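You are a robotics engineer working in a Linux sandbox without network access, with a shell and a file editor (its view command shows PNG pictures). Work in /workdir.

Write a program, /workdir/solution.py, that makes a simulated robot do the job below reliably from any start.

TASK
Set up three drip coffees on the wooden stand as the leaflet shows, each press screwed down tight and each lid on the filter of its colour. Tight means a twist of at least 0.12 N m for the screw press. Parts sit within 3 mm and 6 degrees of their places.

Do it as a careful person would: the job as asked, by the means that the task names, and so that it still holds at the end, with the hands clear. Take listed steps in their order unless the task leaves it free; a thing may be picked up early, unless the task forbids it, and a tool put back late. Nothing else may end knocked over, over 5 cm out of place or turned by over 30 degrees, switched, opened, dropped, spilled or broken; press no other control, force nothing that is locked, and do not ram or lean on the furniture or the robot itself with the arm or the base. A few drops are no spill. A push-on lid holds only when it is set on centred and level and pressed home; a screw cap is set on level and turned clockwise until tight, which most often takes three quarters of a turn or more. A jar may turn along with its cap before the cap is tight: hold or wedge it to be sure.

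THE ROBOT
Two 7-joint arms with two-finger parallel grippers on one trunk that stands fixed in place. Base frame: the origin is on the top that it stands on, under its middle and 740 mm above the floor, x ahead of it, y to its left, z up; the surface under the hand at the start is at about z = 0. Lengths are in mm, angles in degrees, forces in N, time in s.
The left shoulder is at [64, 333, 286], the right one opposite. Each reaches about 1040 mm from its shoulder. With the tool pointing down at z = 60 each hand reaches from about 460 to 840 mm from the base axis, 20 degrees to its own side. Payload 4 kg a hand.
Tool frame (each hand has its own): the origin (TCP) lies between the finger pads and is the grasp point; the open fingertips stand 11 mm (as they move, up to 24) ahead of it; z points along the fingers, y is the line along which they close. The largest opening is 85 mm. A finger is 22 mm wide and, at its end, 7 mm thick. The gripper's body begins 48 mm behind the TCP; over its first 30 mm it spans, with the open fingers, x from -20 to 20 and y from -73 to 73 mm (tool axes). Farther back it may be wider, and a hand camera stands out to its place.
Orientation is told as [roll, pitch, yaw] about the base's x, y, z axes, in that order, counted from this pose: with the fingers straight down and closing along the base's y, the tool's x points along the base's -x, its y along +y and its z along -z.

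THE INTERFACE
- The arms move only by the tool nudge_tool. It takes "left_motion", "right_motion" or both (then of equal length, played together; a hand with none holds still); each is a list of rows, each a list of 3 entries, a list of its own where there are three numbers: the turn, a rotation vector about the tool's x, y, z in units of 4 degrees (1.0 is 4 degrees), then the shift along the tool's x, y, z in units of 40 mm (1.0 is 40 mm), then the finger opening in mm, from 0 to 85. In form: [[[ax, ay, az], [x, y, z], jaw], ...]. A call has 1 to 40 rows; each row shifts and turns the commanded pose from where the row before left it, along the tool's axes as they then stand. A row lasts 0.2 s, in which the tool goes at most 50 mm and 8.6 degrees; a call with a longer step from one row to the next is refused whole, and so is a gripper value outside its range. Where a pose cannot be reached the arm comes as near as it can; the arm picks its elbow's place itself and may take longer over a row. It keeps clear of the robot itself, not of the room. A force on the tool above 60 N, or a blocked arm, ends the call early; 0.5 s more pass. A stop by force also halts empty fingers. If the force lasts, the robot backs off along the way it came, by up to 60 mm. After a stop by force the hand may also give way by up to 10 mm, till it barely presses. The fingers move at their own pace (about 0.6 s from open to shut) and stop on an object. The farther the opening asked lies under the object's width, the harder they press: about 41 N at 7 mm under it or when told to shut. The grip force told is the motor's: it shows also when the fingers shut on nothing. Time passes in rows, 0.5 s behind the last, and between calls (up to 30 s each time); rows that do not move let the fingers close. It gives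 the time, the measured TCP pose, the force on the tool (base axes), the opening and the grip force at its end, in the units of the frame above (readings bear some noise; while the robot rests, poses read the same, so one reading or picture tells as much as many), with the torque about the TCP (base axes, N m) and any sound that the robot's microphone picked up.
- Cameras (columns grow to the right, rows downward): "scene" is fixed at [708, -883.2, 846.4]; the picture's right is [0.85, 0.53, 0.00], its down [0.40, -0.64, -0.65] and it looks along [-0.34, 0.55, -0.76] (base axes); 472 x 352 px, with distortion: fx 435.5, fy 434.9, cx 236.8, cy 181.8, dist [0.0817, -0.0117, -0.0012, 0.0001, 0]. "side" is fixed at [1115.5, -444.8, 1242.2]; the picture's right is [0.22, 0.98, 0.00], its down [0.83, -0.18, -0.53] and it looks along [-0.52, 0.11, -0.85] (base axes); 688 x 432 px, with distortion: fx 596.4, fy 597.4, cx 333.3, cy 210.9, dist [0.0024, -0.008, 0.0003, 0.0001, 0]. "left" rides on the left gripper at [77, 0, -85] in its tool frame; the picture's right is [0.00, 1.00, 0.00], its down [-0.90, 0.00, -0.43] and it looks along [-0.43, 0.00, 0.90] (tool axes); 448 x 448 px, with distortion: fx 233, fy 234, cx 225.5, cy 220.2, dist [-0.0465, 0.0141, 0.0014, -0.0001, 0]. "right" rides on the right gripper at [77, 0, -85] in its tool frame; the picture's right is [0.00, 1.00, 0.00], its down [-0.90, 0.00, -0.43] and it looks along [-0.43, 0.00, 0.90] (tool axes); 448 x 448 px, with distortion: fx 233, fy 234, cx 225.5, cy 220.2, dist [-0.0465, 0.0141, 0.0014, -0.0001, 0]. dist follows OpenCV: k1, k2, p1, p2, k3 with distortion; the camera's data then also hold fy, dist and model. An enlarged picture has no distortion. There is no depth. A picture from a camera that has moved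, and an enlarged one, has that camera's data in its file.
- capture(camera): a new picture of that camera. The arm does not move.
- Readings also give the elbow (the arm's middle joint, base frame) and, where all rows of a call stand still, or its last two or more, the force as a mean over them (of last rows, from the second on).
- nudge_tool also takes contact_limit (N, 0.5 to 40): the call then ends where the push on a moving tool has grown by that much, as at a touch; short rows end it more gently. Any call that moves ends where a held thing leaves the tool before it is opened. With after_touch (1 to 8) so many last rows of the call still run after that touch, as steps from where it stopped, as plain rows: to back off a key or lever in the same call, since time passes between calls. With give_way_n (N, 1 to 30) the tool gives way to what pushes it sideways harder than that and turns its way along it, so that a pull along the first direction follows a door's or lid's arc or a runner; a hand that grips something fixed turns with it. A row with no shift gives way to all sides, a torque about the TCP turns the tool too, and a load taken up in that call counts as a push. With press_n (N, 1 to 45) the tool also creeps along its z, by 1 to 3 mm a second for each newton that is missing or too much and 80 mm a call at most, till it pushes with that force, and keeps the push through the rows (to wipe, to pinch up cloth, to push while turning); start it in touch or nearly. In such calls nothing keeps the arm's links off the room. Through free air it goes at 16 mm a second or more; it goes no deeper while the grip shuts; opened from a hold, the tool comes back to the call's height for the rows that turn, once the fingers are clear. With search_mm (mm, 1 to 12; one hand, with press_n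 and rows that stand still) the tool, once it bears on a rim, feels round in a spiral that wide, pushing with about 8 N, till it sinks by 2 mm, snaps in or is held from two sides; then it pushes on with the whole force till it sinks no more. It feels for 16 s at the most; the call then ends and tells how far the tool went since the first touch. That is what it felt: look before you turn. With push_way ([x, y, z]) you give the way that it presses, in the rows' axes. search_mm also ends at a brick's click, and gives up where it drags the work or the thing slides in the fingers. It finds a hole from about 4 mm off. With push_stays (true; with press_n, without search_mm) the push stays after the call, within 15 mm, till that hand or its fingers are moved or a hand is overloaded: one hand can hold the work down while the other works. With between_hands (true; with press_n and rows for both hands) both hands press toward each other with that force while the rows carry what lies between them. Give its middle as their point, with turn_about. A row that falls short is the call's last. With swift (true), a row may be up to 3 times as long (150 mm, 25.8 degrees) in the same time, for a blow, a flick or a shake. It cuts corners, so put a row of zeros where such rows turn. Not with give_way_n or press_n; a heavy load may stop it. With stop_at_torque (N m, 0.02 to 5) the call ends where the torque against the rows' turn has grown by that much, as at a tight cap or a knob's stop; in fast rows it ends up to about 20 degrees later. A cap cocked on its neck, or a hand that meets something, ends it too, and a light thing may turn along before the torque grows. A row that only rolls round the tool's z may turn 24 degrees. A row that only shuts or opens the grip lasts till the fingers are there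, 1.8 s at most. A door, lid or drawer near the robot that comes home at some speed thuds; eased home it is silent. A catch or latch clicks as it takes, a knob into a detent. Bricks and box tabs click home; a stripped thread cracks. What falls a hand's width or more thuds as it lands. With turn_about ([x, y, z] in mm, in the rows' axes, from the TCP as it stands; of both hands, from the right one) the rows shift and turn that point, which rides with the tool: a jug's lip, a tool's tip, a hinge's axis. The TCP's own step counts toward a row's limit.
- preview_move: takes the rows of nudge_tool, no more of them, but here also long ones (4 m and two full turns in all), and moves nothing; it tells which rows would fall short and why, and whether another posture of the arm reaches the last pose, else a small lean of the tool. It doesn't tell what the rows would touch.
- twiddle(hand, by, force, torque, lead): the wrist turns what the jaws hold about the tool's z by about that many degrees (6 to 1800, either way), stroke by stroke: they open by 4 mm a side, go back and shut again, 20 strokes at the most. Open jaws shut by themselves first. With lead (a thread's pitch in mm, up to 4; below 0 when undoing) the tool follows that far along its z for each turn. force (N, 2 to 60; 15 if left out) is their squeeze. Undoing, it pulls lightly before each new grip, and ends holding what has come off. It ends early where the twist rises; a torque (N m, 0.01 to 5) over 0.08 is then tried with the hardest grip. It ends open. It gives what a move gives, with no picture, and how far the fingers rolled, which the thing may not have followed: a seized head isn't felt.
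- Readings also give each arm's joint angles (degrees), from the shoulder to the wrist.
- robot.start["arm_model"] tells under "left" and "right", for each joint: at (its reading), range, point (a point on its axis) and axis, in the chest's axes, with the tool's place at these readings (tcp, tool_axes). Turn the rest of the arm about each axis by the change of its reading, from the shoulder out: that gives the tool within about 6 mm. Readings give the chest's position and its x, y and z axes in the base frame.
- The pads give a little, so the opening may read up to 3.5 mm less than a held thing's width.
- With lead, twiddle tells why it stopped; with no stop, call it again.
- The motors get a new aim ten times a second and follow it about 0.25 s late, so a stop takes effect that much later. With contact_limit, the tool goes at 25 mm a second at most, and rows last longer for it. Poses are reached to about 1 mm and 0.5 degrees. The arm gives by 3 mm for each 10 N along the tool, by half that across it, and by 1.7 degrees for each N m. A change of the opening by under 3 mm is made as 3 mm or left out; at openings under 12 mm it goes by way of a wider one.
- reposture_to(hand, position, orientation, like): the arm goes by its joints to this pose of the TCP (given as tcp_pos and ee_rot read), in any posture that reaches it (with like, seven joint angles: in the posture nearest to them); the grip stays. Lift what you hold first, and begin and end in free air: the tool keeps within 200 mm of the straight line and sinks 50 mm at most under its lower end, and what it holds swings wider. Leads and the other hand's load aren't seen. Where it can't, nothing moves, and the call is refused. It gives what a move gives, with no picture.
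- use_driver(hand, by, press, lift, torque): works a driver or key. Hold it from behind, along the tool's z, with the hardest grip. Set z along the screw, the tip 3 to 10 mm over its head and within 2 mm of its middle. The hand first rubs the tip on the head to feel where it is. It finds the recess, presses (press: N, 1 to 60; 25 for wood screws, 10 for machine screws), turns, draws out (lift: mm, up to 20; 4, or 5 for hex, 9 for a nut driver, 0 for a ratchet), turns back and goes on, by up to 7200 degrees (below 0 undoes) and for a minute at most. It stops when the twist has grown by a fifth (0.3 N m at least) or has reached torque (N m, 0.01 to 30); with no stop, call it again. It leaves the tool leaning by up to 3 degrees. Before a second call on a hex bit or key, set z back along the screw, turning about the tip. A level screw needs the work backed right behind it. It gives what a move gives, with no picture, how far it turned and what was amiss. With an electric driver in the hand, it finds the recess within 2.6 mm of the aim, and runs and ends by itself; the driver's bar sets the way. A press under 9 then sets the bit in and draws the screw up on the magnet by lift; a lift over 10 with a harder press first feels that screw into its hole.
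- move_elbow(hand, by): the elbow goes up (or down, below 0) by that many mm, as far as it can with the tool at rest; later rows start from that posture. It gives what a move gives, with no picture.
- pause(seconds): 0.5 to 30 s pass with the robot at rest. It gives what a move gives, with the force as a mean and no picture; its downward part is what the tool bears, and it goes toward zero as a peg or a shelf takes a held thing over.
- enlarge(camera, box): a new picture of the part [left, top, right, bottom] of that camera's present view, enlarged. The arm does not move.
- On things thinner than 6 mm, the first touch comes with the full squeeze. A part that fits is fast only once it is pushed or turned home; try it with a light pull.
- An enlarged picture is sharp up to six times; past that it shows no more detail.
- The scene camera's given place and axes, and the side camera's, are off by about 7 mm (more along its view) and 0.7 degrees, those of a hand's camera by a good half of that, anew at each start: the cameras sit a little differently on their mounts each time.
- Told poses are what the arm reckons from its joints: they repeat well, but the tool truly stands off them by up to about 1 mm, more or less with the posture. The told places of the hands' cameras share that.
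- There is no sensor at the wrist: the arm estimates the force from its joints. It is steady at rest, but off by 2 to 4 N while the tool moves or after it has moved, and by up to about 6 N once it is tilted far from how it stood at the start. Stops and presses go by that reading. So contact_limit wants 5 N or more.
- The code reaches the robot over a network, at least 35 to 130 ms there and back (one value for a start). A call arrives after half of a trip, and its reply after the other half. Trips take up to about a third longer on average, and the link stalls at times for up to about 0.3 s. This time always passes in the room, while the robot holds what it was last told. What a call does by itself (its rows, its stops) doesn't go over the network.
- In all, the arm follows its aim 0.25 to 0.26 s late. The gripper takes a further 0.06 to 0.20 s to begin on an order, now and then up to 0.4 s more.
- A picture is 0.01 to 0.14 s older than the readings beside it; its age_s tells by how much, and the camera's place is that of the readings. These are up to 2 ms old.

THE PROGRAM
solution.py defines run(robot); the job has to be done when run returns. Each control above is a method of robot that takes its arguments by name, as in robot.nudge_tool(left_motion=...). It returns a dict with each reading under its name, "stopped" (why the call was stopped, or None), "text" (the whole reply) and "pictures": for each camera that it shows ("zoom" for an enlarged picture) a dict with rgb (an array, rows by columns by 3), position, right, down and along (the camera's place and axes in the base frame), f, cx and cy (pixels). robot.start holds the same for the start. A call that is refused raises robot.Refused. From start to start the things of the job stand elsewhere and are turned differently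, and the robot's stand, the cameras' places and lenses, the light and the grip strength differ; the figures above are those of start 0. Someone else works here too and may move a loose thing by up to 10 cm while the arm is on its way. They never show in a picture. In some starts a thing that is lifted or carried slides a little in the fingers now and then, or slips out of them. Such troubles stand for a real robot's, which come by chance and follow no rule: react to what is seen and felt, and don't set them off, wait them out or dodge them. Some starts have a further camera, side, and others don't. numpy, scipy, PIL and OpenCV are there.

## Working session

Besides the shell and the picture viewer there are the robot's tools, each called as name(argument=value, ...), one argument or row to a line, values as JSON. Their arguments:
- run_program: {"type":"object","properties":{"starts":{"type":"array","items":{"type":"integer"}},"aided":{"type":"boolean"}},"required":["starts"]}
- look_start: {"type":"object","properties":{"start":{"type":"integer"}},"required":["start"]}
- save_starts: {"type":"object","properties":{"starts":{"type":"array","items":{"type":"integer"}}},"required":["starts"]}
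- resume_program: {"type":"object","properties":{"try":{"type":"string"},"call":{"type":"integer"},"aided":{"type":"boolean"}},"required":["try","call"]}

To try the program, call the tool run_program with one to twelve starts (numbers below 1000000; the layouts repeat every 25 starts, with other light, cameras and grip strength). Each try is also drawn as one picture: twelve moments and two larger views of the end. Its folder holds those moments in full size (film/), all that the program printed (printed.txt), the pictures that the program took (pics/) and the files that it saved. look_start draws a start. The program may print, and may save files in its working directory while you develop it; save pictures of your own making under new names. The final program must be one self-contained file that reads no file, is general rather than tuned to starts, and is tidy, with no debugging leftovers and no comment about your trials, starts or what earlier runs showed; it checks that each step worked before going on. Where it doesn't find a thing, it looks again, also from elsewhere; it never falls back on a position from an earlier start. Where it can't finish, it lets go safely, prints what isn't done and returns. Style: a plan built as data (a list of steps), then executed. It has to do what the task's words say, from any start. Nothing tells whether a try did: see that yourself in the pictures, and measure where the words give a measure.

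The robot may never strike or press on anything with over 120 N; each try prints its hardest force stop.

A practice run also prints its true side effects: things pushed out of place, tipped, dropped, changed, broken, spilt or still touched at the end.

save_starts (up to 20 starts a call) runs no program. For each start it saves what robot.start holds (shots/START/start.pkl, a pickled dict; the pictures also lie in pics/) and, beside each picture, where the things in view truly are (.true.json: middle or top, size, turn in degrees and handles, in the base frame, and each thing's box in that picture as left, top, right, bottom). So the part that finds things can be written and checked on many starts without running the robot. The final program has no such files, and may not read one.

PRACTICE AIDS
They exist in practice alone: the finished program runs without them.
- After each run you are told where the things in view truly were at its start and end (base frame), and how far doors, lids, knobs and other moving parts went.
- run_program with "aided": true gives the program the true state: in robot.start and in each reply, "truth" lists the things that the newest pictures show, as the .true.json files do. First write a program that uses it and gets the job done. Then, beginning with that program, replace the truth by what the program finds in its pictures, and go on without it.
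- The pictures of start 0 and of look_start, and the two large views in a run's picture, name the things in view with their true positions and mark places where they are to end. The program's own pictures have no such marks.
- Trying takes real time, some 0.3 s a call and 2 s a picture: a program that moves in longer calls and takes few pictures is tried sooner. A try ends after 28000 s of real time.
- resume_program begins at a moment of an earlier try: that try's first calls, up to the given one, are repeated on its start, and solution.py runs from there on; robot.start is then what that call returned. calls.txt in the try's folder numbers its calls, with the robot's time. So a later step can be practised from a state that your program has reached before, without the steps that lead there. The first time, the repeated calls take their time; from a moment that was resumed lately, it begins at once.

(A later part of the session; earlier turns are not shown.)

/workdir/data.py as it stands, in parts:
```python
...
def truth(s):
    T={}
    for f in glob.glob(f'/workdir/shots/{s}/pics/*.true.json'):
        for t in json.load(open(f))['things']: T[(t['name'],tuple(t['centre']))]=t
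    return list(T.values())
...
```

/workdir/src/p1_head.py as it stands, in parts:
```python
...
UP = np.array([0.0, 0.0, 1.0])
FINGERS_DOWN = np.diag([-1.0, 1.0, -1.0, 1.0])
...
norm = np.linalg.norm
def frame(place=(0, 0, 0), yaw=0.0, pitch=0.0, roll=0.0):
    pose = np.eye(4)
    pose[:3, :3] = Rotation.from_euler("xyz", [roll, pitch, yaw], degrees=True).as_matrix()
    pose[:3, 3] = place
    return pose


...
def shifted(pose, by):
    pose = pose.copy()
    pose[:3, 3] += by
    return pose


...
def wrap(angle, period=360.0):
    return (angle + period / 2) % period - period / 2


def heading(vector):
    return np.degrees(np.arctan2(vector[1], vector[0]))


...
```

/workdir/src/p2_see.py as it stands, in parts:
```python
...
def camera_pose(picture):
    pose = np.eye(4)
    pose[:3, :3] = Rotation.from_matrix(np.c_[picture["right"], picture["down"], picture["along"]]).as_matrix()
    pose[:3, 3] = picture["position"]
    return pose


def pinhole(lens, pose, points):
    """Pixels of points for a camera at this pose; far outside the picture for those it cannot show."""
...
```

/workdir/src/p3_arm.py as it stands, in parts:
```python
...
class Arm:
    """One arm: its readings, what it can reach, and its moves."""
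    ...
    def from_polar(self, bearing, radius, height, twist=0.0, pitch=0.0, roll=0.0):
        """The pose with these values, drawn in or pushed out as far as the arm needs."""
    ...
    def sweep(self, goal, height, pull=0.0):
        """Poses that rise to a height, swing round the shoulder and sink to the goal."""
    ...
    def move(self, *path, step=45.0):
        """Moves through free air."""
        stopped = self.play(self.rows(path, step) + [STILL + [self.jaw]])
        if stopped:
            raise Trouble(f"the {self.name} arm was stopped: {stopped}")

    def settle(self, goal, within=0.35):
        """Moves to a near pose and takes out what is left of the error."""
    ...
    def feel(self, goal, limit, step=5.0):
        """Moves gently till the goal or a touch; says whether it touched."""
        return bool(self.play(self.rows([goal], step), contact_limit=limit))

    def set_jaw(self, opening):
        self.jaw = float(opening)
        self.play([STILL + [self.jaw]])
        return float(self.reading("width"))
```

```bash
cd /workdir; cat src/p2_see.py
```

```text
# ------------------------------------------------------------------ the parts

def ring(radius, height, centre=(0.0, 0.0), count=60):
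    """Points and tangents along a level circle."""
    a = np.linspace(0, 2 * np.pi, count, endpoint=False)
    return np.c_[centre[0] + radius * np.cos(a), centre[1] + radius * np.sin(a), np.full(count, height),
                 -np.sin(a), np.cos(a), np.zeros(count)]


def outline(corners, count=20):
    """Points and tangents along the sides of a polygon, short of its corners."""
    corners = np.array(corners, float)
    return np.vstack([np.c_[a + np.linspace(0.12, 0.88, count)[:, None] * (b - a), np.tile(unit(b - a), (count, 1))]
                      for a, b in zip(corners, np.roll(corners, -1, axis=0))])


def rectangle(x, y, z):
    return [(-x, -y, z), (x, -y, z), (x, y, z), (-x, y, z)]


@dataclass(frozen=True)
class Kind:
    """A kind of part, measured from the middle of its foot."""
    radius: float
    height: float
    rings: tuple        # (radius, height) of its sharp round edges, the plainest first
    core: tuple         # (radius, height) of the body that hides edges behind it

    @property
    def edges(self):
        return np.vstack([ring(*edge) for edge in self.rings])


KINDS = {
    "glass": Kind(33.0, 85.0, ((24.7, 23.4), (32.9, 84.6), (29.9, 84.6)), (0.0, 0.0)),
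    "filter": Kind(44.5, 60.0, ((44.5, 8.2), (30.7, 60.0), (27.5, 60.0)), (31.5, 59.0)),
    "press": Kind(26.0, 46.0, ((26.0, 3.0),), (9.0, 46.0)),
    "lid": Kind(32.5, 34.0, ((32.3, 7.8), (26.9, 15.0), (7.9, 32.3)), (0.0, 0.0)),
}
PALE_KINDS, COLOURS = ("glass", "press"), ("red", "gold", "teal")
TAB_EDGES = outline(rectangle(11.0, 3.4, 45.2))
EAR_RADIUS, EAR_HEIGHT = 37.5, 47.5

STAND_HALF, STAND_TOP = (175.0, 53.0), 22.0
HOLLOWS, HOLLOW_RADIUS, HOLLOW_FLOOR = (-115.0, 0.0, 115.0), 30.1, 11.0
STAND_EDGES = np.vstack([outline(rectangle(*STAND_HALF, STAND_TOP))]
                        + [ring(HOLLOW_RADIUS, STAND_TOP, (x, 0.0)) for x in HOLLOWS])

LEAFLET_HALF, LEAFLET_RUN, LEAFLET_TOP, LEAFLET_DEPTH = 210.0, 152.0, 265.0, 195.0


def on_leaflet(across, up):
    """Points of the leaflet's face, across in -1..1 and up in 0..1, from the middle of its lower edge."""
    across, up = np.broadcast_arrays(across, up)
    return np.stack([across * LEAFLET_HALF, up * LEAFLET_RUN, up * LEAFLET_TOP], axis=-1)


@dataclass(eq=False)
class Thing:
    kind: str
    colour: str
    pose: np.ndarray
    score: float = 0.0
    placed: bool = False

    def __str__(self):
        return f"{self.colour} {self.kind}".strip()


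# ------------------------------------------------------------------ pictures

def camera_pose(picture):
    pose = np.eye(4)
    pose[:3, :3] = Rotation.from_matrix(np.c_[picture["right"], picture["down"], picture["along"]]).as_matrix()
    pose[:3, 3] = picture["position"]
    return pose


def pinhole(lens, pose, points):
    """Pixels of points for a camera at this pose; far outside the picture for those it cannot show."""
    local = (points - pose[:3, 3]) @ pose[:3, :3]
    depth = np.maximum(local[..., 2], 1e-3)
    x, y = np.clip(local[..., 0] / depth, -2, 2), np.clip(local[..., 1] / depth, -2, 2)
    k1, k2, p1, p2, _ = lens.get("dist", (0, 0, 0, 0, 0))
    rr = x * x + y * y
    bulge = 1 + k1 * rr + k2 * rr * rr
    x, y = x * bulge + 2 * p1 * x * y + p2 * (rr + 2 * x * x), y * bulge + 2 * p2 * x * y + p1 * (rr + 2 * y * y)
    return np.stack([lens["cx"] + lens["f"] * x, lens["cy"] + lens.get("fy", lens["f"]) * y], axis=-1)


def sample(image, pixels):
    """Values of an image at pixels of any shape."""
    flat = pixels.reshape(-1, 2).astype(np.float32)
    padded = np.resize(flat, (len(flat) // 1024 + 1, 1024, 2))
    values = cv2.remap(image, padded, None, cv2.INTER_LINEAR, borderMode=cv2.BORDER_REPLICATE)
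    return values.reshape(-1, *image.shape[2:])[:len(flat)].reshape(pixels.shape[:-1] + image.shape[2:])


def colour_masks(rgb):
    """Which pixels look like which material; hues are taken relative to the green table."""
    shade = cv2.GaussianBlur(rgb.astype(np.float32), (0, 0), 0.6) + 2
    red, blue = np.log(shade[..., 0] / shade[..., 1]), np.log(shade[..., 2] / shade[..., 1])
    green = (red < -0.08) & (red > -0.45) & (blue < -0.03) & (blue > -0.45) & (shade[..., 1] > 60)
    table = [np.median(c[green]) for c in (red, blue, shade[..., 1])] if green.mean() > 0.05 else (-0.14, -0.19, 170)
    red, blue, light = red - table[0], blue - table[1], shade.max(axis=2) / table[2]
    masks = {"table": (abs(red) < 0.075) & (abs(blue) < 0.15) & (light > 0.35),
             "red": (red > 0.7) & (blue > -0.3) & (light > 0.15),
             "gold": (red > 0.2) & (blue < -0.5) & (light > 0.25),
             "teal": (red < -0.35) & (light > 0.15),
             "wood": (red > 0.3) & (red < 0.8) & (blue > -0.45) & (blue < 0.1) & (light > 0.2),
             "black": (abs(red - 0.16) < 0.2) & (blue > -0.12) & (light < 0.6),
             "pale": (red > 0.075) & (red < 0.3) & (blue > -0.25) & (light > 0.5)}
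    masks["print"] = masks["red"] | masks["gold"] | masks["teal"] | masks["wood"]
    return {name: mask.astype(np.float32) for name, mask in masks.items()}


class View:
    """A picture with its camera; tool and opening are those of the hand that carries it."""

    def __init__(self, picture, correction=np.eye(4), tool=None, opening=0.0):
        self.lens, self.rgb = picture, np.ascontiguousarray(picture["rgb"])
        self.told = camera_pose(picture)
        self.pose = self.told @ correction
        self.tool, self.opening = tool, opening
        lab = cv2.cvtColor(self.rgb, cv2.COLOR_RGB2LAB).astype(np.float32) * np.float32([1, 2, 2])
        self.lab = cv2.GaussianBlur(lab, (0, 0), 0.8)
        self.masks = colour_masks(self.rgb)

    def project(self, points):
        return pinhole(self.lens, self.pose, points)

    def scale(self, point):
        """Pixels to the mm at a point."""
        return self.lens["f"] / max((point - self.pose[:3, 3]) @ self.pose[:3, 2], 1.0)

    def shows(self, points):
        """Which points lie in the picture and not behind the gripper."""
        pixels = self.project(points)
        shown = np.all((pixels > 1) & (pixels < np.array(self.rgb.shape[1::-1]) - 2), axis=-1)
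        if self.tool is not None:
            eye, local = apply(inv(self.tool), self.pose[:3, 3]), apply(inv(self.tool), points)
            for face in (12.0, -12.0):
                share = np.minimum((eye[0] - face) / np.maximum(eye[0] - local[..., 0], 1e-3), 1.0)
                x, y, z = np.moveaxis(eye + (local - eye) * share[..., None], -1, 0)
                out, back = abs(y) - self.opening / 2, tip_ahead(self.opening) + 1.5 - z
                finger = (back > 0) & (out > -1.5) & (out < 16 + 1.2 * np.maximum(back - 25, 0))
                shown &= ~((x < 13) & (finger | (z < -38)))
        return shown

    def look_up(self, mask, points):
        return sample(self.masks[mask], self.project(points))

    def edge_field(self, blur):
        """The direction of the edges as doubled angles, of length near 1 where there is one."""
        image = cv2.GaussianBlur(self.lab, (0, 0), blur)
        return doubled_angles(image, 1.5 / (1 + blur))


def doubled_angles(image, floor):
    gx, gy = cv2.Sobel(image, -1, 1, 0) / 8, cv2.Sobel(image, -1, 0, 1) / 8
    power = (gx * gx + gy * gy).sum(axis=2)
    field = np.dstack([(gx * gx - gy * gy).sum(axis=2), (2 * gx * gy).sum(axis=2)])
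    return field / (power + floor * np.sqrt(power) + floor ** 2)[..., None]


def behind(view, points, pose, radius, height):
    """Which points an upright cylinder at this pose hides."""
    eye, local = apply(inv(pose), view.pose[:3, 3]), apply(inv(pose), points)
    levels = np.linspace(np.clip(local[:, 2] + 2, 0, None), height, 12)
    share = ((levels - local[:, 2]) / (eye[2] - local[:, 2]))[..., None]
    return (local[:, 2] < height) & (norm((local + share * (eye - local))[..., :2], axis=-1) < radius).any(axis=0)


# ------------------------------------------------------------------ fitting edges

def edge_pixels(view, edges, poses):
    """Pixels and normals of a model's edges at one or many poses."""
    turn, place = np.swapaxes(poses[..., :3, :3], -1, -2), poses[..., None, :3, 3]
    pixels = view.project(edges[:, :3] @ turn + place)
    tangents = unit(view.project((edges[:, :3] + 0.3 * edges[:, 3:]) @ turn + place) - pixels)
    return pixels, tangents[..., ::-1] * [1, -1]


def best_match(view, edges, poses, blur):
    """Of many poses, the one whose edges run along those of the picture."""
    field, scores = view.edge_field(max(0.7, blur * view.scale(poses[0][:3, 3]))), []
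    for some in np.array_split(poses, len(poses) // 2000 + 1):
        pixels, normals = edge_pixels(view, edges, some)
        found, nx, ny = sample(field, pixels), normals[..., 0], normals[..., 1]
        scores.append((found[..., 0] * (nx * nx - ny * ny) + found[..., 1] * 2 * nx * ny).mean(axis=1))
    return poses[np.concatenate(scores).argmax()]


def find_edges(view, edges, pose, window):
    """The model's points that have an edge of the picture near, with its pixels and normals."""
    pixels, normals = edge_pixels(view, edges, pose)
    reach = max(2.0, window * view.scale(pose[:3, 3]))
    steps = np.arange(-np.ceil(2 * reach) - 1, np.ceil(2 * reach) + 2) / 2
    profile = sample(view.lab, pixels[:, None] + normals[:, None] * steps[:, None])
    slope = norm(profile[:, 2:] - profile[:, :-2], axis=2)
    peak, each = slope.argmax(axis=1), np.arange(len(edges))
    good = (peak > 0) & (peak < slope.shape[1] - 1) & (slope[each, peak] > 1.5)
    peak = np.clip(peak, 1, slope.shape[1] - 2)
    before, top, after = (slope[each, peak + k] for k in (-1, 0, 1))
    offset = steps[peak + 1] + 0.25 * (before - after) / np.minimum(before - 2 * top + after, -1e-6)
    return edges[good, :3], (pixels + normals * offset[:, None])[good], normals[good]


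def misfit(view, camera, pose, found):
    """How far found edges lie off the model, in mm."""
    points, pixels, normals = found
    return ((pinhole(view.lens, camera, apply(pose, points)) - pixels) * normals).sum(axis=1) / view.scale(pose[:3, 3])


def fit_edges(view, edges, pose, slack, windows=(1.5, 0.9, 0.6)):
    """Fits a pose that may be off by about slack (shift, turn). Also gives the share of edges that agree."""
    move, grain = np.zeros(6), max(0.2, 0.5 / view.scale(pose[:3, 3]))
    for window in windows:
        found = find_edges(view, edges, pose @ small_move(move), window)
        move = least_squares(
            lambda six: np.r_[misfit(view, view.pose, pose @ small_move(six), found), 0.3 * six / slack],
            move, loss="soft_l1" if window > 1 else "cauchy", f_scale=grain, x_scale=slack, max_nfev=15).x
    pose = pose @ small_move(move)
    return pose, np.sum(abs(misfit(view, view.pose, pose, found)) < 1.5 * grain) / max(len(edges), 1)


def grid_of_poses(pose, x=(0,), y=(0,), z=(0,), yaw=(0,), pitch=(0,)):
    """The pose, shifted and turned along its own axes in all these ways."""
    values = np.array(list(itertools.product(x, y, z, yaw, pitch)), float)
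    moves = np.tile(np.eye(4), (len(values), 1, 1))
    moves[:, :3, :3] = Rotation.from_euler("ZY", values[:, 3:], degrees=True).as_matrix()
    moves[:, :3, 3] = values[:, :3]
    return pose @ moves


def span(reach, step):
    return np.arange(-round(reach / step), round(reach / step) + 1) * step


def visible_edges(view, edges, pose, hiders=()):
    """The edges that neither the gripper nor one of the cylinders (pose, radius, height) hides."""
    points = apply(pose, edges[:, :3])
    shown = view.shows(points)
    for hider in hiders:
        shown &= ~behind(view, points, *hider)
    return edges[shown]


# ------------------------------------------------------------------ finding things

WORK_AREA = (np.arange(-100.0, 950.0, 2.0), np.arange(-780.0, 420.0, 2.0))


def level_grid(xs, ys, height):
    x, y = np.meshgrid(xs, ys)
    return np.dstack([x, y, np.full(x.shape, height)])


def spot_things(view):
    """All upright parts on the table that a whole picture shows."""
    dx, dy = np.meshgrid(span(60, 2), span(60, 2))
    radii, doubled = np.hypot(dx, dy), 2 * np.arctan2(dy, dx)

    def mean_over(values, shown, kernel):
        cover = cv2.filter2D(shown, -1, abs(kernel) / abs(kernel).sum())
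        return cv2.filter2D(values * shown, -1, kernel / abs(kernel).sum()) / np.maximum(cover, 0.7)

    def layer(radius, height):
        points = level_grid(*WORK_AREA, height)
        pixels, shown = view.project(points), view.shows(points).astype(np.float32)
        field = doubled_angles(cv2.GaussianBlur(sample(view.lab, pixels), (0, 0), 0.7), 3.0)
        band = np.exp(-(radii - radius) ** 2 / 2)
        roundness = (mean_over(field[..., 0], shown, band * np.cos(doubled))
                     + mean_over(field[..., 1], shown, band * np.sin(doubled))) * 2 / np.pi
        return pixels, shown, np.maximum(roundness, 0)

    def filled(mask, pixels, shown, inner, outer):
        return mean_over(sample(view.masks[mask], pixels), shown, 1.0 * ((radii > inner) & (radii < outer)))

    names, maps = [], []
    for kind, shape in KINDS.items():
        radius = shape.rings[0][0]
        pixels, shown, roundness = layer(*shape.rings[0])
        if kind == "filter":
            roundness = np.sqrt(roundness * layer(29.0, shape.height)[2])
        for colour in ("",) if kind in PALE_KINDS else COLOURS:
            inside = filled(colour or "pale", pixels, shown, radius - 12, radius - 2)
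            around = filled(colour or "pale", pixels, shown, radius + 3, radius + 12)
            names.append((kind, colour))
            maps.append(roundness * np.maximum(inside - 0.6 * around, 0))
    best, which = np.max(maps, axis=0), np.argmax(maps, axis=0)
    return [Thing(*names[which[row, column]], frame((WORK_AREA[0][column], WORK_AREA[1][row], 0)), best[row, column])
            for row, column in np.argwhere((best > 0.15) & (best == maximum_filter(best, 41)))]


def find_layout(views, probes):
    """The pose on the table at which probes (mask, weight, level points) agree best with the views, and how well."""
    xs, ys = (axis[::2] for axis in WORK_AREA)
    layers = []
    for mask, weight, points in probes:
        grid = level_grid(xs, ys, points[0][2])
        shown = [view.shows(grid) for view in views]
        votes = sum(seen * (2 * view.look_up(mask, grid) - 1) for view, seen in zip(views, shown))
        layers.append((weight * votes / (sum(shown) + 0.3)).astype(np.float32))
    best = (-np.inf, None)
    for yaw in range(0, 360, 3):
        score = 0
        for layer, (_, _, points) in zip(layers, probes):
            kernel = np.zeros((141, 141), np.float32)
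            cells = np.round(apply(frame(yaw=yaw), points)[:, :2] / 4).astype(int) + 70
            np.add.at(kernel, (cells[:, 1], cells[:, 0]), 1 / len(points))
            score = score + cv2.filter2D(layer, -1, kernel, borderType=cv2.BORDER_CONSTANT)
        row, column = np.unravel_index(score.argmax(), score.shape)
        if score[row, column] > best[0]:
            best = (score[row, column], frame((xs[column], ys[row], 0), yaw))
    return best[1], best[0] / sum(abs(weight) for _, weight, _ in probes)


def find_stand(views):
    x, y = STAND_HALF
    pose, agreement = find_layout(views, [("wood", 1, outline(rectangle(x - 8, y - 8, STAND_TOP))[:, :3]),
                                          ("wood", -1, outline(rectangle(x + 18, y + 18, STAND_TOP / 2))[:, :3])])
    return pose if agreement > 0.62 else None


def find_leaflet(views):
    def row(left, right, up):
        return on_leaflet(np.linspace(left, right, 30), up)

    pose, agreement = find_layout(views, [
        ("print", 1, row(0.3, 0.91, 0.17)), ("print", 1, row(0.3, 0.91, 0.245)), ("print", 1, row(-0.33, 0.15, 0.14)),
        ("pale", 1, row(-0.95, 0.95, 0.04)), ("pale", 1, row(0.3, 0.95, 0.33)), ("pale", 1, row(-0.95, -0.4, 0.5)),
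        ("table", 1, row(-1, 1, 0) - [0, 14, 0])])
    return pose if agreement > 0.55 else None


def read_colour_order(views, leaflet):
    """The colours from left to right in the leaflet's picture from above."""
    votes = np.zeros((3, 3))
    for place, across in enumerate((0.39, 0.605, 0.825)):
        points = apply(leaflet, on_leaflet(across + span(0.06, 0.01), 0.207 + span(0.04, 0.01)[:, None]))
        for view in views:
            votes[place] += [np.mean(view.shows(points) * view.look_up(colour, points)) for colour in COLOURS]
    order = [COLOURS[k] for k in votes.argmax(axis=1)]
    return order if len(set(order)) == 3 and votes.max(axis=1).min() > 0.3 else None


# ------------------------------------------------------------------ measuring things

STANDING = np.array([20.0, 20.0, 4.0, 1.5, 1.5, 0.01])
RESTING = np.array([20.0, 20.0, 0.5, 0.3, 0.3, 0.01])
HELD = np.array([20.0, 3.0, 20.0, 1.5, 10.0, 0.01])


def locate(view, kind, poses, slack, hiders=()):
    """Searches the poses for a part and fits it. Gives its pose and the share of its edges that agree."""
    shape, middle = KINDS[kind], poses[len(poses) // 2]
    edges = visible_edges(view, shape.edges, middle, [*hiders, (middle, *shape.core)])
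    if len(edges) < 0.25 * len(shape.edges):
        return middle, 0.0
    pose = best_match(view, edges[::len(shape.rings) // 2 + 1], poses, 0.5)
    return fit_edges(view, visible_edges(view, shape.edges, pose, [*hiders, (pose, *shape.core)]), pose, slack)


def has_holes(view, pose, height):
    """Whether a disc is perforated, as a press is and milk is not."""
    grid = level_grid(span(25, 0.2), span(25, 0.2), height)
    light = sample(view.lab, view.project(apply(pose, grid)))[..., 0]
    dark = cv2.morphologyEx(light, cv2.MORPH_BLACKHAT, cv2.getStructuringElement(cv2.MORPH_ELLIPSE, (15, 15))) > 22
    sizes = cv2.connectedComponentsWithStats((dark & (norm(grid[..., :2], axis=2) < 24.5)).astype(np.uint8))[2][1:]
    return np.sum((sizes[:, 4] > 8) & (sizes[:, 2:4].max(axis=1) < 16)) >= 10


def ear_turn(view, pose):
    """By how much a filter's black ears are turned from the pose's x axis."""
    angles, dark, shown = np.arange(360), 0.0, 0.0
    for radius in EAR_RADIUS + span(3, 1.5):
        points = apply(pose, ring(radius, EAR_HEIGHT, count=360)[:, :3])
        seen = view.shows(points) & ~behind(view, points, pose, *KINDS["filter"].core)
        dark, shown = dark + seen * view.look_up("black", points), shown + seen
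    profile = dark.reshape(2, 180).sum(axis=0) / np.maximum(shown.reshape(2, 180).sum(axis=0), 1)
    off = wrap(angles[:180, None] - angles[:180], 180)
    peak = (((abs(off) < 9) - 0.5 * ((abs(off) > 14) & (abs(off) < 24))) @ profile).argmax()
    weights = profile * (abs(off[:, peak]) < 18)
    if weights.sum() < 7:
        raise Trouble("the filter's ears do not show")
    return wrap(peak + weights @ off[:, peak] / weights.sum(), 180)


def with_turn(view, kind, pose):
    """The pose turned so that its x axis runs along a filter's ears or a press's tab."""
    if kind == "filter":
        return pose @ frame(yaw=ear_turn(view, pose))
    if kind == "press":
        return best_match(view, TAB_EDGES, grid_of_poses(pose, span(1, 0.5), span(1, 0.5), yaw=span(90, 2)), 0.3)
    return pose


def identify(view, spot):
    """The part that an enlarged picture shows at a spotted place, or None."""
    kind, pose = spot.kind, spot.pose
    for _ in range(2):
        pose, agreement = locate(view, kind, grid_of_poses(pose, span(7, 1), span(7, 1), span(8, 4)), STANDING)
        height = KINDS[kind].rings[0][1]
        if kind not in PALE_KINDS or has_holes(view, pose, height) == (kind == "press"):
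            break
        kind = PALE_KINDS[kind == "glass"]
        eye, middle = view.pose[:3, 3], apply(pose, [0, 0, height])
        place = eye + (middle - eye) * (eye[2] - KINDS[kind].rings[0][1]) / (eye[2] - middle[2])
        pose, agreement = frame(place * [1, 1, 0]), 0.0
    if agreement < 0.55:
        return None
    return Thing(kind, spot.colour, frame(pose[:3, 3] * [1, 1, 0], yaw_of(with_turn(view, kind, pose))), agreement)


def solve_mounting(sightings, place):
    """The camera's error on its mount, from (view, edges found) of one upright part; also the misfit left."""
    def misfits(values):
        correction, pose = small_move(values[:6]), frame((*values[6:], 0))
        return np.concatenate([misfit(view, view.told @ correction, pose, found) for view, found in sightings]
                              + [values[:6] / [8, 8, 8, 0.8, 0.8, 0.8]])

    fit = least_squares(misfits, np.r_[np.zeros(6), place], loss="soft_l1", f_scale=0.2)
    return small_move(fit.x[:6]), np.percentile(abs(fit.fun), 75)
```

```bash
cd /workdir; cat src/dev_rec.py; cat exp.py; cat data.py; cat mont.py; cat tmp/t4.py
```

```text
# ---- dev recorder
import pickle as _pk
class _Rec:
    def __init__(s,robot):
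        s._r=robot;s.start=robot.start;s.Refused=robot.Refused;s.log=[('start',{},robot.start)];s.f=open('lines.txt','w');s.n=0
    def note(s,*a): print(*a,file=s.f,flush=True)
    def __getattr__(s,name):
        def f(**kw):
            r=getattr(s._r,name)(**kw);s.n+=1
            s.log.append((name,kw,{k:v for k,v in r.items() if k!='truth' or name in('capture','enlarge')}))
            h='left' if 'left_motion' in kw or kw.get('hand')=='left' else 'right'
            opt={k:(np.round(v,1).tolist() if k=='box' else v) for k,v in kw.items() if 'motion' not in k}
            if h+'_tcp_pos' in r:
                ex={k:v for k,v in r.items() if not k.startswith(('left','right','chest')) and k not in('t','text','pictures','truth','arm_model') and v is not None}
                s.note(s.n,name[:7],h[0],len(kw.get(h+'_motion',[])),opt or '','t',r['t'],r[h+'_tcp_pos'],r[h+'_ee_rot'],'F',r[h+'_ft_force'],'T',r[h+'_wrist_torque'],'w',r[h+'_width'],r[h+'_finger_force'],'q',[round(v) for v in r[h+'_joint angles']],ex or '')
            else: s.note(s.n,name,opt,r['text'][:200] if name=='preview_move' else '')
            return r
        return f
    def save(s):
        for _,_,r in s.log:
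            for p in r.get('pictures',{}).values():
                if isinstance(p['rgb'],np.ndarray):p['rgb']=cv2.imencode('.png',p['rgb'])[1].tobytes()
        _pk.dump(s.log,open('log.pkl','wb'))
def run(robot):
    robot=_Rec(robot)
    try:
        rd=dict(robot.start);A={h:Arm(robot,h,rd) for h in('left','right')}
        def go(h,*pol):
            a=A[h];g=a.from_polar(*pol);p=a.sweep(g,max(340,g[2,3]));ok=a.can_follow(p);a.move(*p)
            robot.note('  err',ok,(a.pose[:3,3]-g[:3,3]).round(1),a.polar(a.pose).round(),round(a.posture(g)[2],2))
            robot.capture(camera=h)
        go('right',-35,300,360,0,15)
        go('left',-45,300,360,0,15)
        robot.capture(camera='scene')
        go('left',-62,470,340,0,10)
        go('left',-28,470,340,0,10)
        go('left',-45,300,360,0,15)
        go('right',30,380,340,0,10)
        go('right',15,560,340,0,18)
        go('right',-15,540,340,0,18)
        go('right',-35,300,360,0,15)
    finally: robot.save()
import pickle,glob,json,cv2,numpy as np,os
def truth(s):
    T={}
    for f in glob.glob(f'/workdir/shots/{s}/pics/*.true.json'):
        for t in json.load(open(f))['things']: T[(t['name'],tuple(t['centre']))]=t
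    return list(T.values())
def loadlog(d):
    L=pickle.load(open(d+'/log.pkl','rb'))
    for _,_,r in L:
        for p in r.get('pictures',{}).values():
            if isinstance(p['rgb'],bytes):p['rgb']=cv2.imdecode(np.frombuffer(p['rgb'],np.uint8),-1)
    return L
def starts():
    for s in sorted(int(x) for x in os.listdir('/workdir/shots')):
        yield s,pickle.load(open(f'/workdir/shots/{s}/start.pkl','rb'))
import sys,cv2,numpy as np
def mont(ims,cols,out=None,h=None):
    ims=[cv2.imread(i) if isinstance(i,str) else i for i in ims]
    if h: ims=[cv2.resize(i,(int(i.shape[1]*h/i.shape[0]),h),interpolation=cv2.INTER_AREA if h<i.shape[0] else cv2.INTER_CUBIC) for i in ims]
    H=max(i.shape[0] for i in ims);W=max(i.shape[1] for i in ims)
    rows=(len(ims)+cols-1)//cols
    M=np.zeros((rows*H,cols*W,3),np.uint8)
    for k,i in enumerate(ims):
        if i.ndim==2:i=cv2.cvtColor(i,cv2.COLOR_GRAY2BGR)
        M[k//cols*H:k//cols*H+i.shape[0],k%cols*W:k%cols*W+i.shape[1]]=i
    if out:cv2.imwrite(out,M)
    return M
if __name__=='__main__':
    mont(sys.argv[4:],int(sys.argv[2]),sys.argv[1],int(sys.argv[3]) or None)
import sys;sys.path.insert(0,'.');sys.path.insert(0,'tmp')
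from t1 import *
np.set_printoptions(precision=2,suppress=True)
for s in(4,5,8,9):
    V=[View(r['pictures'][kw['camera']],tool=camera_pose(r['pictures'][kw['camera']])@inv(MOUNT),opening=85) for n,kw,r in loadlog(f'runs/007_start{s}') if n=='capture' and kw['camera']!='scene']
    T={t['name']:t for t in truth(s)}
    for sub in([1],[1,2],[1,2,5]):
        W=[V[i] for i in sub];t0=time.time();P=find_stand(W);Q=find_leaflet(W);t=T['coffee stand'];l=T['leaflet'];Lp=frame(l['centre'][:2]+[0],l['yaw'])@frame((0,-96,0))
        print(s,sub,P is not None and(P[:2,3]-t['centre'][:2],round(wrap(yaw_of(P)-t['yaw'],180))),Q is not None and ((Q-Lp)[:2,3],round(wrap(yaw_of(Q)-l['yaw'])),read_colour_order(W,Q)),round(time.time()-t0,1))
L=pickle.load(open('runs/006_start2/log.pkl','rb'))
XY={'press':[409,-414,31],'lid':[552,-350,0],'glass':[439,-130,0],'filter':[359,57,-19]}
for k,(x,y,yaw) in XY.items():
    out=[];S=[]
    for l in L:
        if l[0]!=k:continue
        v=View(l[2],tool=camera_pose(l[2])@inv(MOUNT),opening=85)
        t=identify(v,Thing(k,'',frame((x+2,y-2,0))))
        out.append(t and (t.kind[0],round(float(t.score),2),round(float(wrap(yaw_of(t.pose)-yaw,180)),1)))
        P,q=locate(v,k,grid_of_poses(frame((x,y,0)),span(7,1),span(7,1),span(8,4)),STANDING)
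        S.append((v,find_edges(v,visible_edges(v,KINDS[k].edges,P,[(P,*KINDS[k].core)]),P,.6)))
    C,m=solve_mounting(S,(x,y));print(k,out);print('  ',C[:3,3],Rotation.from_matrix(C[:3,:3]).as_rotvec(degrees=True),m)
```

```bash
cd /workdir; ls start0/pics runs/006_start2 runs/007_start4; cat start0/pics/000_side.true.json 2>/dev/null | head -c 2500; python3 -c "
from data import *
for s in range(13):
    print(s,[(t['name'].replace('phin ',''),[round(v) for v in t['centre'][:2]]) for t in truth(s)])
" | head -c 6000
```

```text
runs/006_start2:
calls.txt
film
film.png
lines.txt
log.pkl
pics
printed.txt
solution.py

runs/007_start4:
calls.txt
film
film.png
lines.txt
log.pkl
pics
printed.txt
solution.py

start0/pics:
000_left.json
000_left.png
000_right.json
000_right.png
000_scene.json
000_scene.png
000_side.json
000_side.png
0 [('coffee stand', [367, -190]), ('milk glass', [414, 41]), ('red drip filter', [160, 6]), ('red filter lid', [699, -354]), ('milk glass', [451, -110]), ('gold drip filter', [321, 179]), ('gold filter lid', [515, -536]), ('milk glass', [567, -211]), ('teal drip filter', [105, -140]), ('teal filter lid', [320, -446]), ('screw press', [537, -440]), ('screw press', [669, -253]), ('screw press', [217, -393]), ('leaflet', [661, 46])]
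1 [('coffee stand', [339, -184]), ('milk glass', [346, -4]), ('red drip filter', [200, 47]), ('red filter lid', [737, -272]), ('milk glass', [430, -109]), ('gold drip filter', [173, 199]), ('gold filter lid', [704, -452]), ('milk glass', [413, 73]), ('teal drip filter', [130, -178]), ('teal filter lid', [469, -472]), ('screw press', [527, -187]), ('screw press', [393, -381]), ('screw press', [541, -77]), ('leaflet', [589, 130])]
2 [('coffee stand', [360, -206]), ('milk glass', [439, -130]), ('red drip filter', [150, 98]), ('red filter lid', [800, -186]), ('milk glass', [483, -29]), ('gold drip filter', [359, 57]), ('gold filter lid', [578, -478]), ('milk glass', [300, -389]), ('teal drip filter', [151, -203]), ('teal filter lid', [552, -350]), ('screw press', [409, -414]), ('screw press', [647, -305]), ('screw press', [742, -426]), ('leaflet', [615, 87])]
3 [('coffee stand', [289, -135]), ('milk glass', [424, 83]), ('red drip filter', [113, 47]), ('red filter lid', [640, -192]), ('milk glass', [330, 149]), ('gold drip filter', [200, 239]), ('gold filter lid', [438, -104]), ('milk glass', [515, -12]), ('teal drip filter', [359, -26]), ('teal filter lid', [220, -274]), ('screw press', [453, -466]), ('screw press', [449, -323]), ('screw press', [558, -87]), ('leaflet', [555, 172])]
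4 [('coffee stand', [289, -206]), ('milk glass', [45, -159]), ('red drip filter', [126, -5]), ('red filter lid', [593, -199]), ('milk glass', [494, -342]), ('gold drip filter', [395, -80]), ('gold filter lid', [491, -481]), ('milk glass', [243, -347]), ('teal drip filter', [300, 93]), ('teal filter lid', [562, -406]), ('screw press', [468, -621]), ('screw press', [290, -461]), ('screw press', [669, -421]), ('leaflet', [636, 0])]
5 [('coffee stand', [428, -214]), ('milk glass', [262, 21]), ('red drip filter', [125, -7]), ('red filter lid', [639, -222]), ('milk glass', [376, 16]), ('gold drip filter', [80, 181]), ('gold filter lid', [722, -92]), ('milk glass', [627, 145]), ('teal drip filter', [169, -181]), ('teal filter lid', [621, 20]), ('screw press', [781, 21]), ('screw press', [487, 82]), ('screw press', [749, 197]), ('leaflet', [395, 311])]
6 [('coffee stand', [372, -203]), ('milk glass', [210, -217]), ('red drip filter', [130, -82]), ('red filter lid', [582, -217]), ('milk glass', [735, -299]), ('gold drip filter', [226, 105]), ('gold filter lid', [507, -464]), ('milk glass', [493, -14]), ('teal drip filter', [302, -308]), ('teal filter lid', [642, -519]), ('screw press', [379, -420]), ('screw press', [572, -376]), ('screw press', [431, -91]), ('leaflet', [631, 71])]
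7 [('coffee stand', [358, -192]), ('milk glass', [328, 28]), ('red drip filter', [110, 119]), ('red filter lid', [587, -246]), ('milk glass', [398, -57]), ('gold drip filter', [275, 217]), ('gold filter lid', [212, -407]), ('milk glass', [499, -160]), ('teal drip filter', [142, -180]), ('teal filter lid', [746, -285]), ('screw press', [651, -470]), ('screw press', [553, -437]), ('screw press', [680, -345]), ('leaflet', [621, 85])]
8 [('coffee stand', [302, -123]), ('milk glass', [285, 71]), ('red drip filter', [161, 196]), ('red filter lid', [485, -486]), ('milk glass', [130, -193]), ('gold drip filter', [395, 19]), ('gold filter lid', [509, -277]), ('milk glass', [241, -433]), ('teal drip filter', [106, 86]), ('teal filter lid', [613, -227]), ('screw press', [271, -340]), ('screw press', [386, -360]), ('screw press', [765, -266]), ('leaflet', [577, 141])]
9 [('coffee stand', [297, -211]), ('milk glass', [506, -121]), ('red drip filter', [149, 47]), ('red filter lid', [579, -524]), ('milk glass', [415, -46]), ('gold drip filter', [330, 44]), ('gold filter lid', [319, -543]), ('milk glass', [546, -352]), ('teal drip filter', [19, -152]), ('teal filter lid', [289, -414]), ('screw press', [228, -328]), ('screw press', [648, -282]), ('screw press', [461, -210]), ('leaflet', [573, 65])]
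10 [('coffee stand', [362, -179]), ('milk glass', [408, -37]), ('red drip filter', [192, 16]), ('red filter lid', [692, -475]), ('milk glass', [350, -368]), ('gold drip filter', [309, 183]), ('gold filter lid', [489, -407]), ('milk glass', [520, -129]), ('teal drip filter', [90, -108]), ('teal filter lid', [552, -538]), ('screw press', [592, -199]), ('screw press', [751, -250]), ('screw press', [645, -301]), ('leaflet', [661, 60])]
11 [('coffee stand', [360, -206]), ('milk glass', [405, 17]), ('red drip filter', [208, 34]), ('red filter lid', [793, -250]), ('milk glass', [556, -403]), ('gold drip filter', [332, 207]), ('gold filter lid', [448, -501]), ('milk glass', [393, -411]), ('teal drip filter', [101, -187]), ('teal filter lid', [572, -603]), ('screw press', [506, -155]), ('screw press', [680, -378]), ('screw press', [625, -204]), ('leaflet', [636, 87])]
12 [('coffee stand', [376, -210]), ('milk glass', [393, 55]), ('red drip filter', [218, 26]), ('red filter lid', [649, -324]), ('milk glass', [293, -324]), ('gold drip filter', [288, 198]), ('gold filter lid', [488, -491]), ('milk glass', [539, -191]), ('teal drip filter', [135, -176]), ('teal filter lid', [609, -431]), ('screw press', [371, -400]), ('screw press', [783, -360]), ('screw press', [519, -80]), ('leaflet', [653, 53])]
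```

View /workdir/start0/pics/000_side.png

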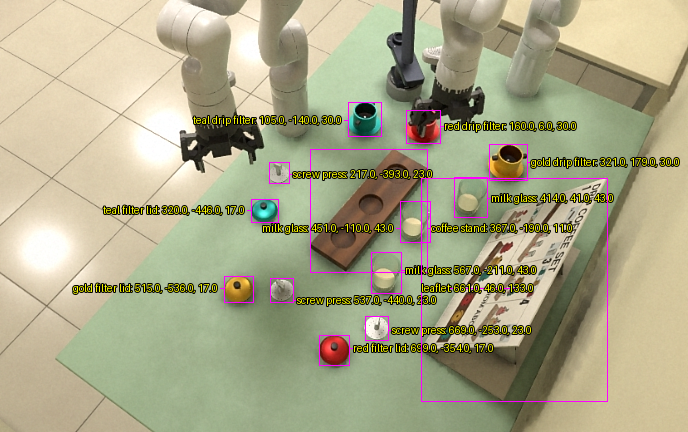

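```bash
cd /workdir; python3 -c "
from data import *
for t in truth(6): print(t)
"; cat runs/006_start2/printed.txt | tail -5; cat runs/006_start2/calls.txt | head -5; cat tmp/t1.py | head -20
```

```text
{'name': 'coffee stand', 'centre': [372.0, -203.0, 11.0], 'size': [350.0, 106.0, 22.0], 'yaw': -47.0, 'tilt': 0, 'foot_top_z': [0.0, 22.0], 'box': [1, -8, 208, 163]}
{'name': 'milk glass', 'centre': [210.0, -217.0, 43.0], 'size': [66.0, 64.0, 85.0], 'yaw': -174.0, 'tilt': 0, 'foot_top_z': [0.0, 85.0]}
{'name': 'red drip filter', 'centre': [130.0, -82.0, 30.0], 'size': [88.0, 88.0, 60.0], 'yaw': 126.0, 'tilt': 0, 'foot_top_z': [0.0, 60.0]}
{'name': 'red filter lid', 'centre': [582.0, -217.0, 17.0], 'size': [65.0, 63.0, 34.0], 'yaw': 43.0, 'tilt': 0, 'foot_top_z': [0.0, 34.0], 'handles': [[582.0, -217.0, 28.0]], 'box': [108, 172, 149, 210]}
{'name': 'milk glass', 'centre': [735.0, -299.0, 43.0], 'size': [66.0, 64.0, 85.0], 'yaw': -95.0, 'tilt': 0, 'foot_top_z': [0.0, 85.0], 'box': [57, 255, 116, 314]}
{'name': 'gold drip filter', 'centre': [226.0, 105.0, 30.0], 'size': [88.0, 88.0, 60.0], 'yaw': 23.0, 'tilt': 0, 'foot_top_z': [0.0, 60.0]}
{'name': 'gold filter lid', 'centre': [507.0, -464.0, 17.0], 'size': [65.0, 63.0, 34.0], 'yaw': -163.0, 'tilt': 0, 'foot_top_z': [0.0, 34.0], 'handles': [[507.0, -464.0, 28.0]]}
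{'name': 'milk glass', 'centre': [493.0, -14.0, 43.0], 'size': [66.0, 64.0, 85.0], 'yaw': 45.0, 'tilt': 0, 'foot_top_z': [0.0, 85.0], 'box': [235, 107, 292, 166]}
{'name': 'teal drip filter', 'centre': [302.0, -308.0, 30.0], 'size': [88.0, 88.0, 60.0], 'yaw': 49.0, 'tilt': 0, 'foot_top_z': [0.0, 60.0], 'box': [-1, -7, 45, 10]}
{'name': 'teal filter lid', 'centre': [642.0, -519.0, 17.0], 'size': [65.0, 63.0, 34.0], 'yaw': -98.0, 'tilt': 0, 'foot_top_z': [0.0, 34.0], 'handles': [[642.0, -519.0, 28.0]]}
{'name': 'screw press', 'centre': [379.0, -420.0, 23.0], 'size': [52.0, 49.0, 46.0], 'yaw': 63.0, 'tilt': 0, 'foot_top_z': [0.0, 46.0], 'handles': [[379.0, -420.0, 38.0]]}
{'name': 'screw press', 'centre': [572.0, -376.0, 23.0], 'size': [52.0, 49.0, 46.0], 'yaw': 137.0, 'tilt': 0, 'foot_top_z': [0.0, 46.0], 'handles': [[572.0, -376.0, 38.0]], 'box': [8, 170, 51, 202]}
{'name': 'screw press', 'centre': [431.0, -91.0, 23.0], 'size': [52.0, 49.0, 46.0], 'yaw': -156.0, 'tilt': 0, 'foot_top_z': [0.0, 46.0], 'handles': [[431.0, -91.0, 38.0]], 'box': [182, 63, 221, 106]}
{'name': 'leaflet', 'centre': [631.0, 71.0, 133.0], 'size': [420.0, 193.0, 265.0], 'yaw': -46.0, 'tilt': 0, 'foot_top_z': [0.0, 265.0], 'box': [179, 71, 453, 417]}
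1 2.3 s nudge_tool
2 7.0 s nudge_tool
3 7.0 s enlarge
4 10.2 s nudge_tool
5 11.4 s nudge_tool
import sys;sys.path.insert(0,'.')
exec(''.join(open(f'src/{n}.py').read() for n in('p1_head','p2_see','p3_arm')))
from data import *
import time,collections
MOUNT=np.eye(4);a=np.radians(25.4);MOUNT[:3,:3]=np.c_[[0,1,0],[-np.cos(a),0,-np.sin(a)],[-np.sin(a),0,np.cos(a)]];MOUNT[:3,3]=[77,0,-85]
def views():
    for s,d in starts():
        for h in('left','right'):yield s,h,d['pictures'][h]
    for s in(4,5,8,9):
        for i,(n,kw,r) in enumerate(loadlog(f'runs/007_start{s}')):
            if n=='capture' and kw['camera']!='scene':yield s,i,r['pictures'][kw['camera']]
if __name__=='__main__':
  TP=collections.defaultdict(list);FP=[];t0=time.time();n=0
  for s,h,p in views():
    v=View(p,tool=camera_pose(p)@inv(MOUNT),opening=85);F=spot_things(v);T=[t for t in truth(s) if t['name'].split()[-1] in KINDS];n+=1
    used=set()
    for t in T:
        k=t['name'].split();c=np.array(t['centre'][:2]+[0]);m=[f for f in F if f.kind==k[-1] and f.colour in('',k[0]) and norm(f.pose[:3,3]-c)<20]
        vis=v.shows(ring(*KINDS[k[-1]].rings[0])[:,:3]+c).mean();ang=np.degrees(np.arctan2(norm(v.pose[:2,3]-c[:2]),v.pose[2,3]))
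        used|={id(f) for f in m}
```

```bash
cd /workdir; cat > src/dev_rec.py <<'EOF'


# ---- dev recorder
import pickle as _pk
class _Rec:
    def __init__(s,robot):
        s._r=robot;s.start=robot.start;s.Refused=robot.Refused;s.log=[('start',{},robot.start)];s.f=open('lines.txt','w');s.n=0
    def note(s,*a): print(*a,file=s.f,flush=True)
    def __getattr__(s,name):
        def f(**kw):
            r=getattr(s._r,name)(**kw);s.n+=1
            s.log.append((name,kw,{k:v for k,v in r.items() if k!='truth' or name in('capture','enlarge')}))
            h='left' if 'left_motion' in kw or kw.get('hand')=='left' else 'right'
            opt={k:(np.round(v).astype(int).tolist() if k=='box' else v) for k,v in kw.items() if 'motion' not in k}
            if h+'_tcp_pos' in r and name not in('capture','enlarge'):
                ex={k:v for k,v in r.items() if not k.startswith(('left','right','chest')) and k not in('t','text','pictures','truth','arm_model') and v is not None}
                s.note(s.n,name[:7],h[0],len(kw.get(h+'_motion',[])),opt or '','t',r['t'],r[h+'_tcp_pos'],r[h+'_ee_rot'],'F',r[h+'_ft_force'],'T',r[h+'_wrist_torque'],'w',r[h+'_width'],r[h+'_finger_force'],'q7',round(r[h+'_joint angles'][6]),ex or '')
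            else: s.note(s.n,name,opt,r['text'][:200] if name=='preview_move' and 'fall short' in r['text'] else '')
            return r
        return f
    def save(s):
        for _,_,r in s.log:
            for p in r.get('pictures',{}).values():
                if isinstance(p['rgb'],np.ndarray):p['rgb']=cv2.imencode('.png',p['rgb'])[1].tobytes()
        _pk.dump(s.log,open('log.pkl','wb'))
EOF
cat > exp_common.py <<'EOF'
def setup(robot):
    rd=dict(robot.start)
    if 'arm_model' not in robot.start: robot.start['arm_model']=ARM_MODEL
    return {h:Arm(robot,h,rd) for h in('left','right')}
def tool_at(a,x,y,z,yaw=None,period=180,twist=0):
    b=heading(np.array([x,y])-a.shoulder[:2])+180+twist
    if yaw is None: yaw=b
    return frame((x,y,z),b+wrap(yaw-b,period))@FINGERS_DOWN
def go(a,g,h=260): a.move(*a.sweep(g,h))
def zoom(robot,a,c,r=60):
    p=robot.capture(camera=a.name)['pictures'][a.name]
    px=pinhole(p,camera_pose(p),np.array(c,float));s=r*p['f']/norm(np.array(c)-p['position'])
    box=np.clip([px[0]-s,px[1]-s,px[0]+s,px[1]+s],0,448)
    return robot.enlarge(camera=a.name,box=[float(v) for v in box])
EOF
cat > exp.py <<'EOF'
def run(robot):
    robot=_Rec(robot)
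    try:
        A=setup(robot);a=A['right'];l=A['left']
        go(l,l.from_polar(-20,290,370,0,10),370)
        S=(372,-203)
        def transfer(x,y,yaw,h,seat,gyaw,opening=85,tw=0):
            a.jaw=opening
            g=tool_at(a,x,y,h,yaw,twist=tw);go(a,shifted(g,60*UP));a.settle(shifted(g,40*UP));a.move(g);a.settle(g);a.set_jaw(0);a.move(shifted(g,60*UP))
            g=tool_at(a,*S,h+seat,gyaw,twist=tw);return g
        g=transfer(210,-217,None,72,11,None);go(a,shifted(g,30*UP));a.settle(shifted(g,16*UP));a.feel(shifted(g,-3*UP),8);a.set_jaw(85);a.move(shifted(g,80*UP))
        g=transfer(302,-308,49,45,90.5,-47);go(a,shifted(g,30*UP));a.settle(shifted(g,12*UP));a.feel(shifted(g,-3*UP),8);a.set_jaw(85);a.move(shifted(g,80*UP))
        zoom(robot,a,(*S,140))
        g=transfer(379,-420,63,56,90.5+34.6,None,opening=30);go(a,shifted(g,50*UP));a.settle(shifted(g,36*UP))
        zoom(robot,a,(*S,150))
        a.feel(shifted(g,-15*UP),8)
        zoom(robot,a,(*S,150))
        go(l,l.pose,370)
    finally: robot.save()
EOF
cat > mk.sh <<'EOF'
#!/bin/sh
cat src/p1_head.py src/p2_see.py src/p3_arm.py src/dev_rec.py exp_common.py exp.py > solution.py
EOF
chmod +x mk.sh; ./mk.sh
```

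```text
(no output)
```

run_program(
  starts=[6],
  aided=true,
)

```text
start 6: the program crashed; ended at 28 s after 10 calls; force stops 0; side effects: none; picture: runs/009_start6/film.png
truly, at the start (base frame, mm): coffee stand middle [372.0, -203.0, 11.0], turned -47.0 degrees; milk glass middle [210.0, -217.0, 43.0], turned -174.0 degrees; red drip filter middle [130.0, -82.0, 30.0], turned 126.0 degrees; red filter lid middle [582.0, -217.0, 17.0], turned 43.0 degrees; milk glass middle [735.0, -299.0, 43.0], turned -95.0 degrees; gold drip filter middle [226.0, 105.0, 30.0], turned 23.0 degrees; gold filter lid middle [507.0, -464.0, 17.0], turned -163.0 degrees; milk glass middle [493.0, -14.0, 43.0], turned 45.0 degrees; teal drip filter middle [302.0, -308.0, 30.0], turned 49.0 degrees; teal filter lid middle [642.0, -519.0, 17.0], turned -98.0 degrees; screw press middle [379.0, -420.0, 23.0], turned 63.0 degrees; screw press middle [572.0, -376.0, 23.0], turned 137.0 degrees; screw press middle [431.0, -91.0, 23.0], turned -156.0 degrees; leaflet middle [631.0, 71.0, 133.0], turned -46.0 degrees
truly, at the end (base frame, mm): coffee stand middle [372.0, -203.0, 11.0], turned -47.0 degrees; milk glass middle [210.0, -217.0, 43.0], turned -174.0 degrees; red drip filter middle [130.0, -82.0, 30.0], turned 126.0 degrees; red filter lid middle [582.0, -217.0, 17.0], turned 43.0 degrees; milk glass middle [735.0, -299.0, 43.0], turned -95.0 degrees; gold drip filter middle [226.0, 105.0, 30.0], turned 23.0 degrees; gold filter lid middle [507.0, -464.0, 17.0], turned -163.0 degrees; milk glass middle [493.0, -14.0, 43.0], turned 45.0 degrees; teal drip filter middle [302.0, -308.0, 30.0], turned 49.0 degrees; teal filter lid middle [642.0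, -519.0, 17.0], turned -98.0 degrees; screw press middle [379.0, -420.0, 23.0], turned 63.0 degrees; screw press middle [572.0, -376.0, 23.0], turned 137.0 degrees; screw press middle [431.0, -91.0, 23.0], turned -156.0 degrees; leaflet middle [631.0, 71.0, 133.0], turned -46.0 degrees
Traceback (most recent call last):
  File "solution.py", line 726, in run
    g=transfer(210,-217,None,72,11,None);go(a,shifted(g,30*UP));a.settle(shifted(g,16*UP));a.feel(shifted(g,-3*UP),8);a.set_jaw(85);a.move(shifted(g,80*UP))
  File "solution.py", line 724, in transfer
    g=tool_at(a,x,y,h,yaw,twist=tw);go(a,shifted(g,60*UP));a.settle(shifted(g,40*UP));a.move(g);a.settle(g);a.set_jaw(0);a.move(shifted(g,60*UP))
                                                                                                ~~~~~~~~^^^
  File "solution.py", line 665, in settle
    raise Trouble(f"the {self.name} arm does not reach its aim")
<run_path>.Trouble: the right arm does not reach its aim
```

```bash
cd /workdir; cat runs/009_start6/lines.txt; ls runs/009_start6/film
```

```text
1 nudge_t l 26  t 5.8 [382.6, 211.9, 369.4] [-0.2, 10.2, 160.1] F [0.1, 1.0, -0.4] T [0.16, 0.02, 0.15] w 85.3 0.1 q7 2 
2 nudge_t r 40  t 14.4 [250.1, -235.2, 260.0] [0.2, 0.3, -177.6] F [1.5, 1.1, 1.0] T [-0.13, 0.37, -0.02] w 85.3 0.0 q7 -25 
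3 nudge_t r 13  t 17.6 [210.3, -217.4, 132.0] [0.1, 0.0, -143.3] F [1.6, 2.9, 0.1] T [-0.3, 0.26, -0.05] w 85.3 0.0 q7 0 
4 nudge_t r 3  t 22.9 [211.4, -216.0, 112.7] [-0.2, -0.4, -142.8] F [1.6, 2.3, 0.4] T [-0.29, 0.33, 0.05] w 85.3 0.1 q7 -64 
5 nudge_t r 2  t 23.6 [211.6, -216.0, 112.8] [-0.1, -0.4, -142.9] F [1.4, 2.5, 0.3] T [-0.3, 0.31, 0.05] w 85.3 0.0 q7 -64 
6 nudge_t r 2  t 24.8 [211.5, -216.0, 112.8] [-0.2, -0.4, -142.9] F [1.7, 2.4, 0.4] T [-0.3, 0.35, 0.05] w 85.3 0.1 q7 -64 
7 nudge_t r 2  t 25.6 [211.5, -216.0, 112.8] [-0.2, -0.4, -142.9] F [1.5, 2.3, 0.4] T [-0.29, 0.32, 0.05] w 85.3 0.0 q7 -64 
8 nudge_t r 4  t 26.4 [212.1, -215.3, 110.6] [-0.1, -0.5, -142.9] F [2.1, 1.8, -0.1] T [-0.24, 0.38, -0.04] w 85.3 0.1 q7 -66 
9 nudge_t r 3  t 27.2 [212.9, -214.7, 107.5] [-0.1, -0.5, -142.9] F [1.8, 1.8, 0.4] T [-0.28, 0.35, -0.07] w 85.3 0.1 q7 -69 
10 nudge_t r 3  t 28.0 [213.2, -214.7, 105.3] [-0.1, -1.0, -142.8] F [2.2, 1.1, 0.2] T [-0.16, 0.39, -0.03] w 85.3 0.0 q7 -70 
00_0s.png
01_0s.png
02_6s.png
03_6s.png
04_14s.png
05_14s.png
06_23s.png
07_23s.png
08_28s.png
09_28s.png
10_28s.png
11_28s.png
```

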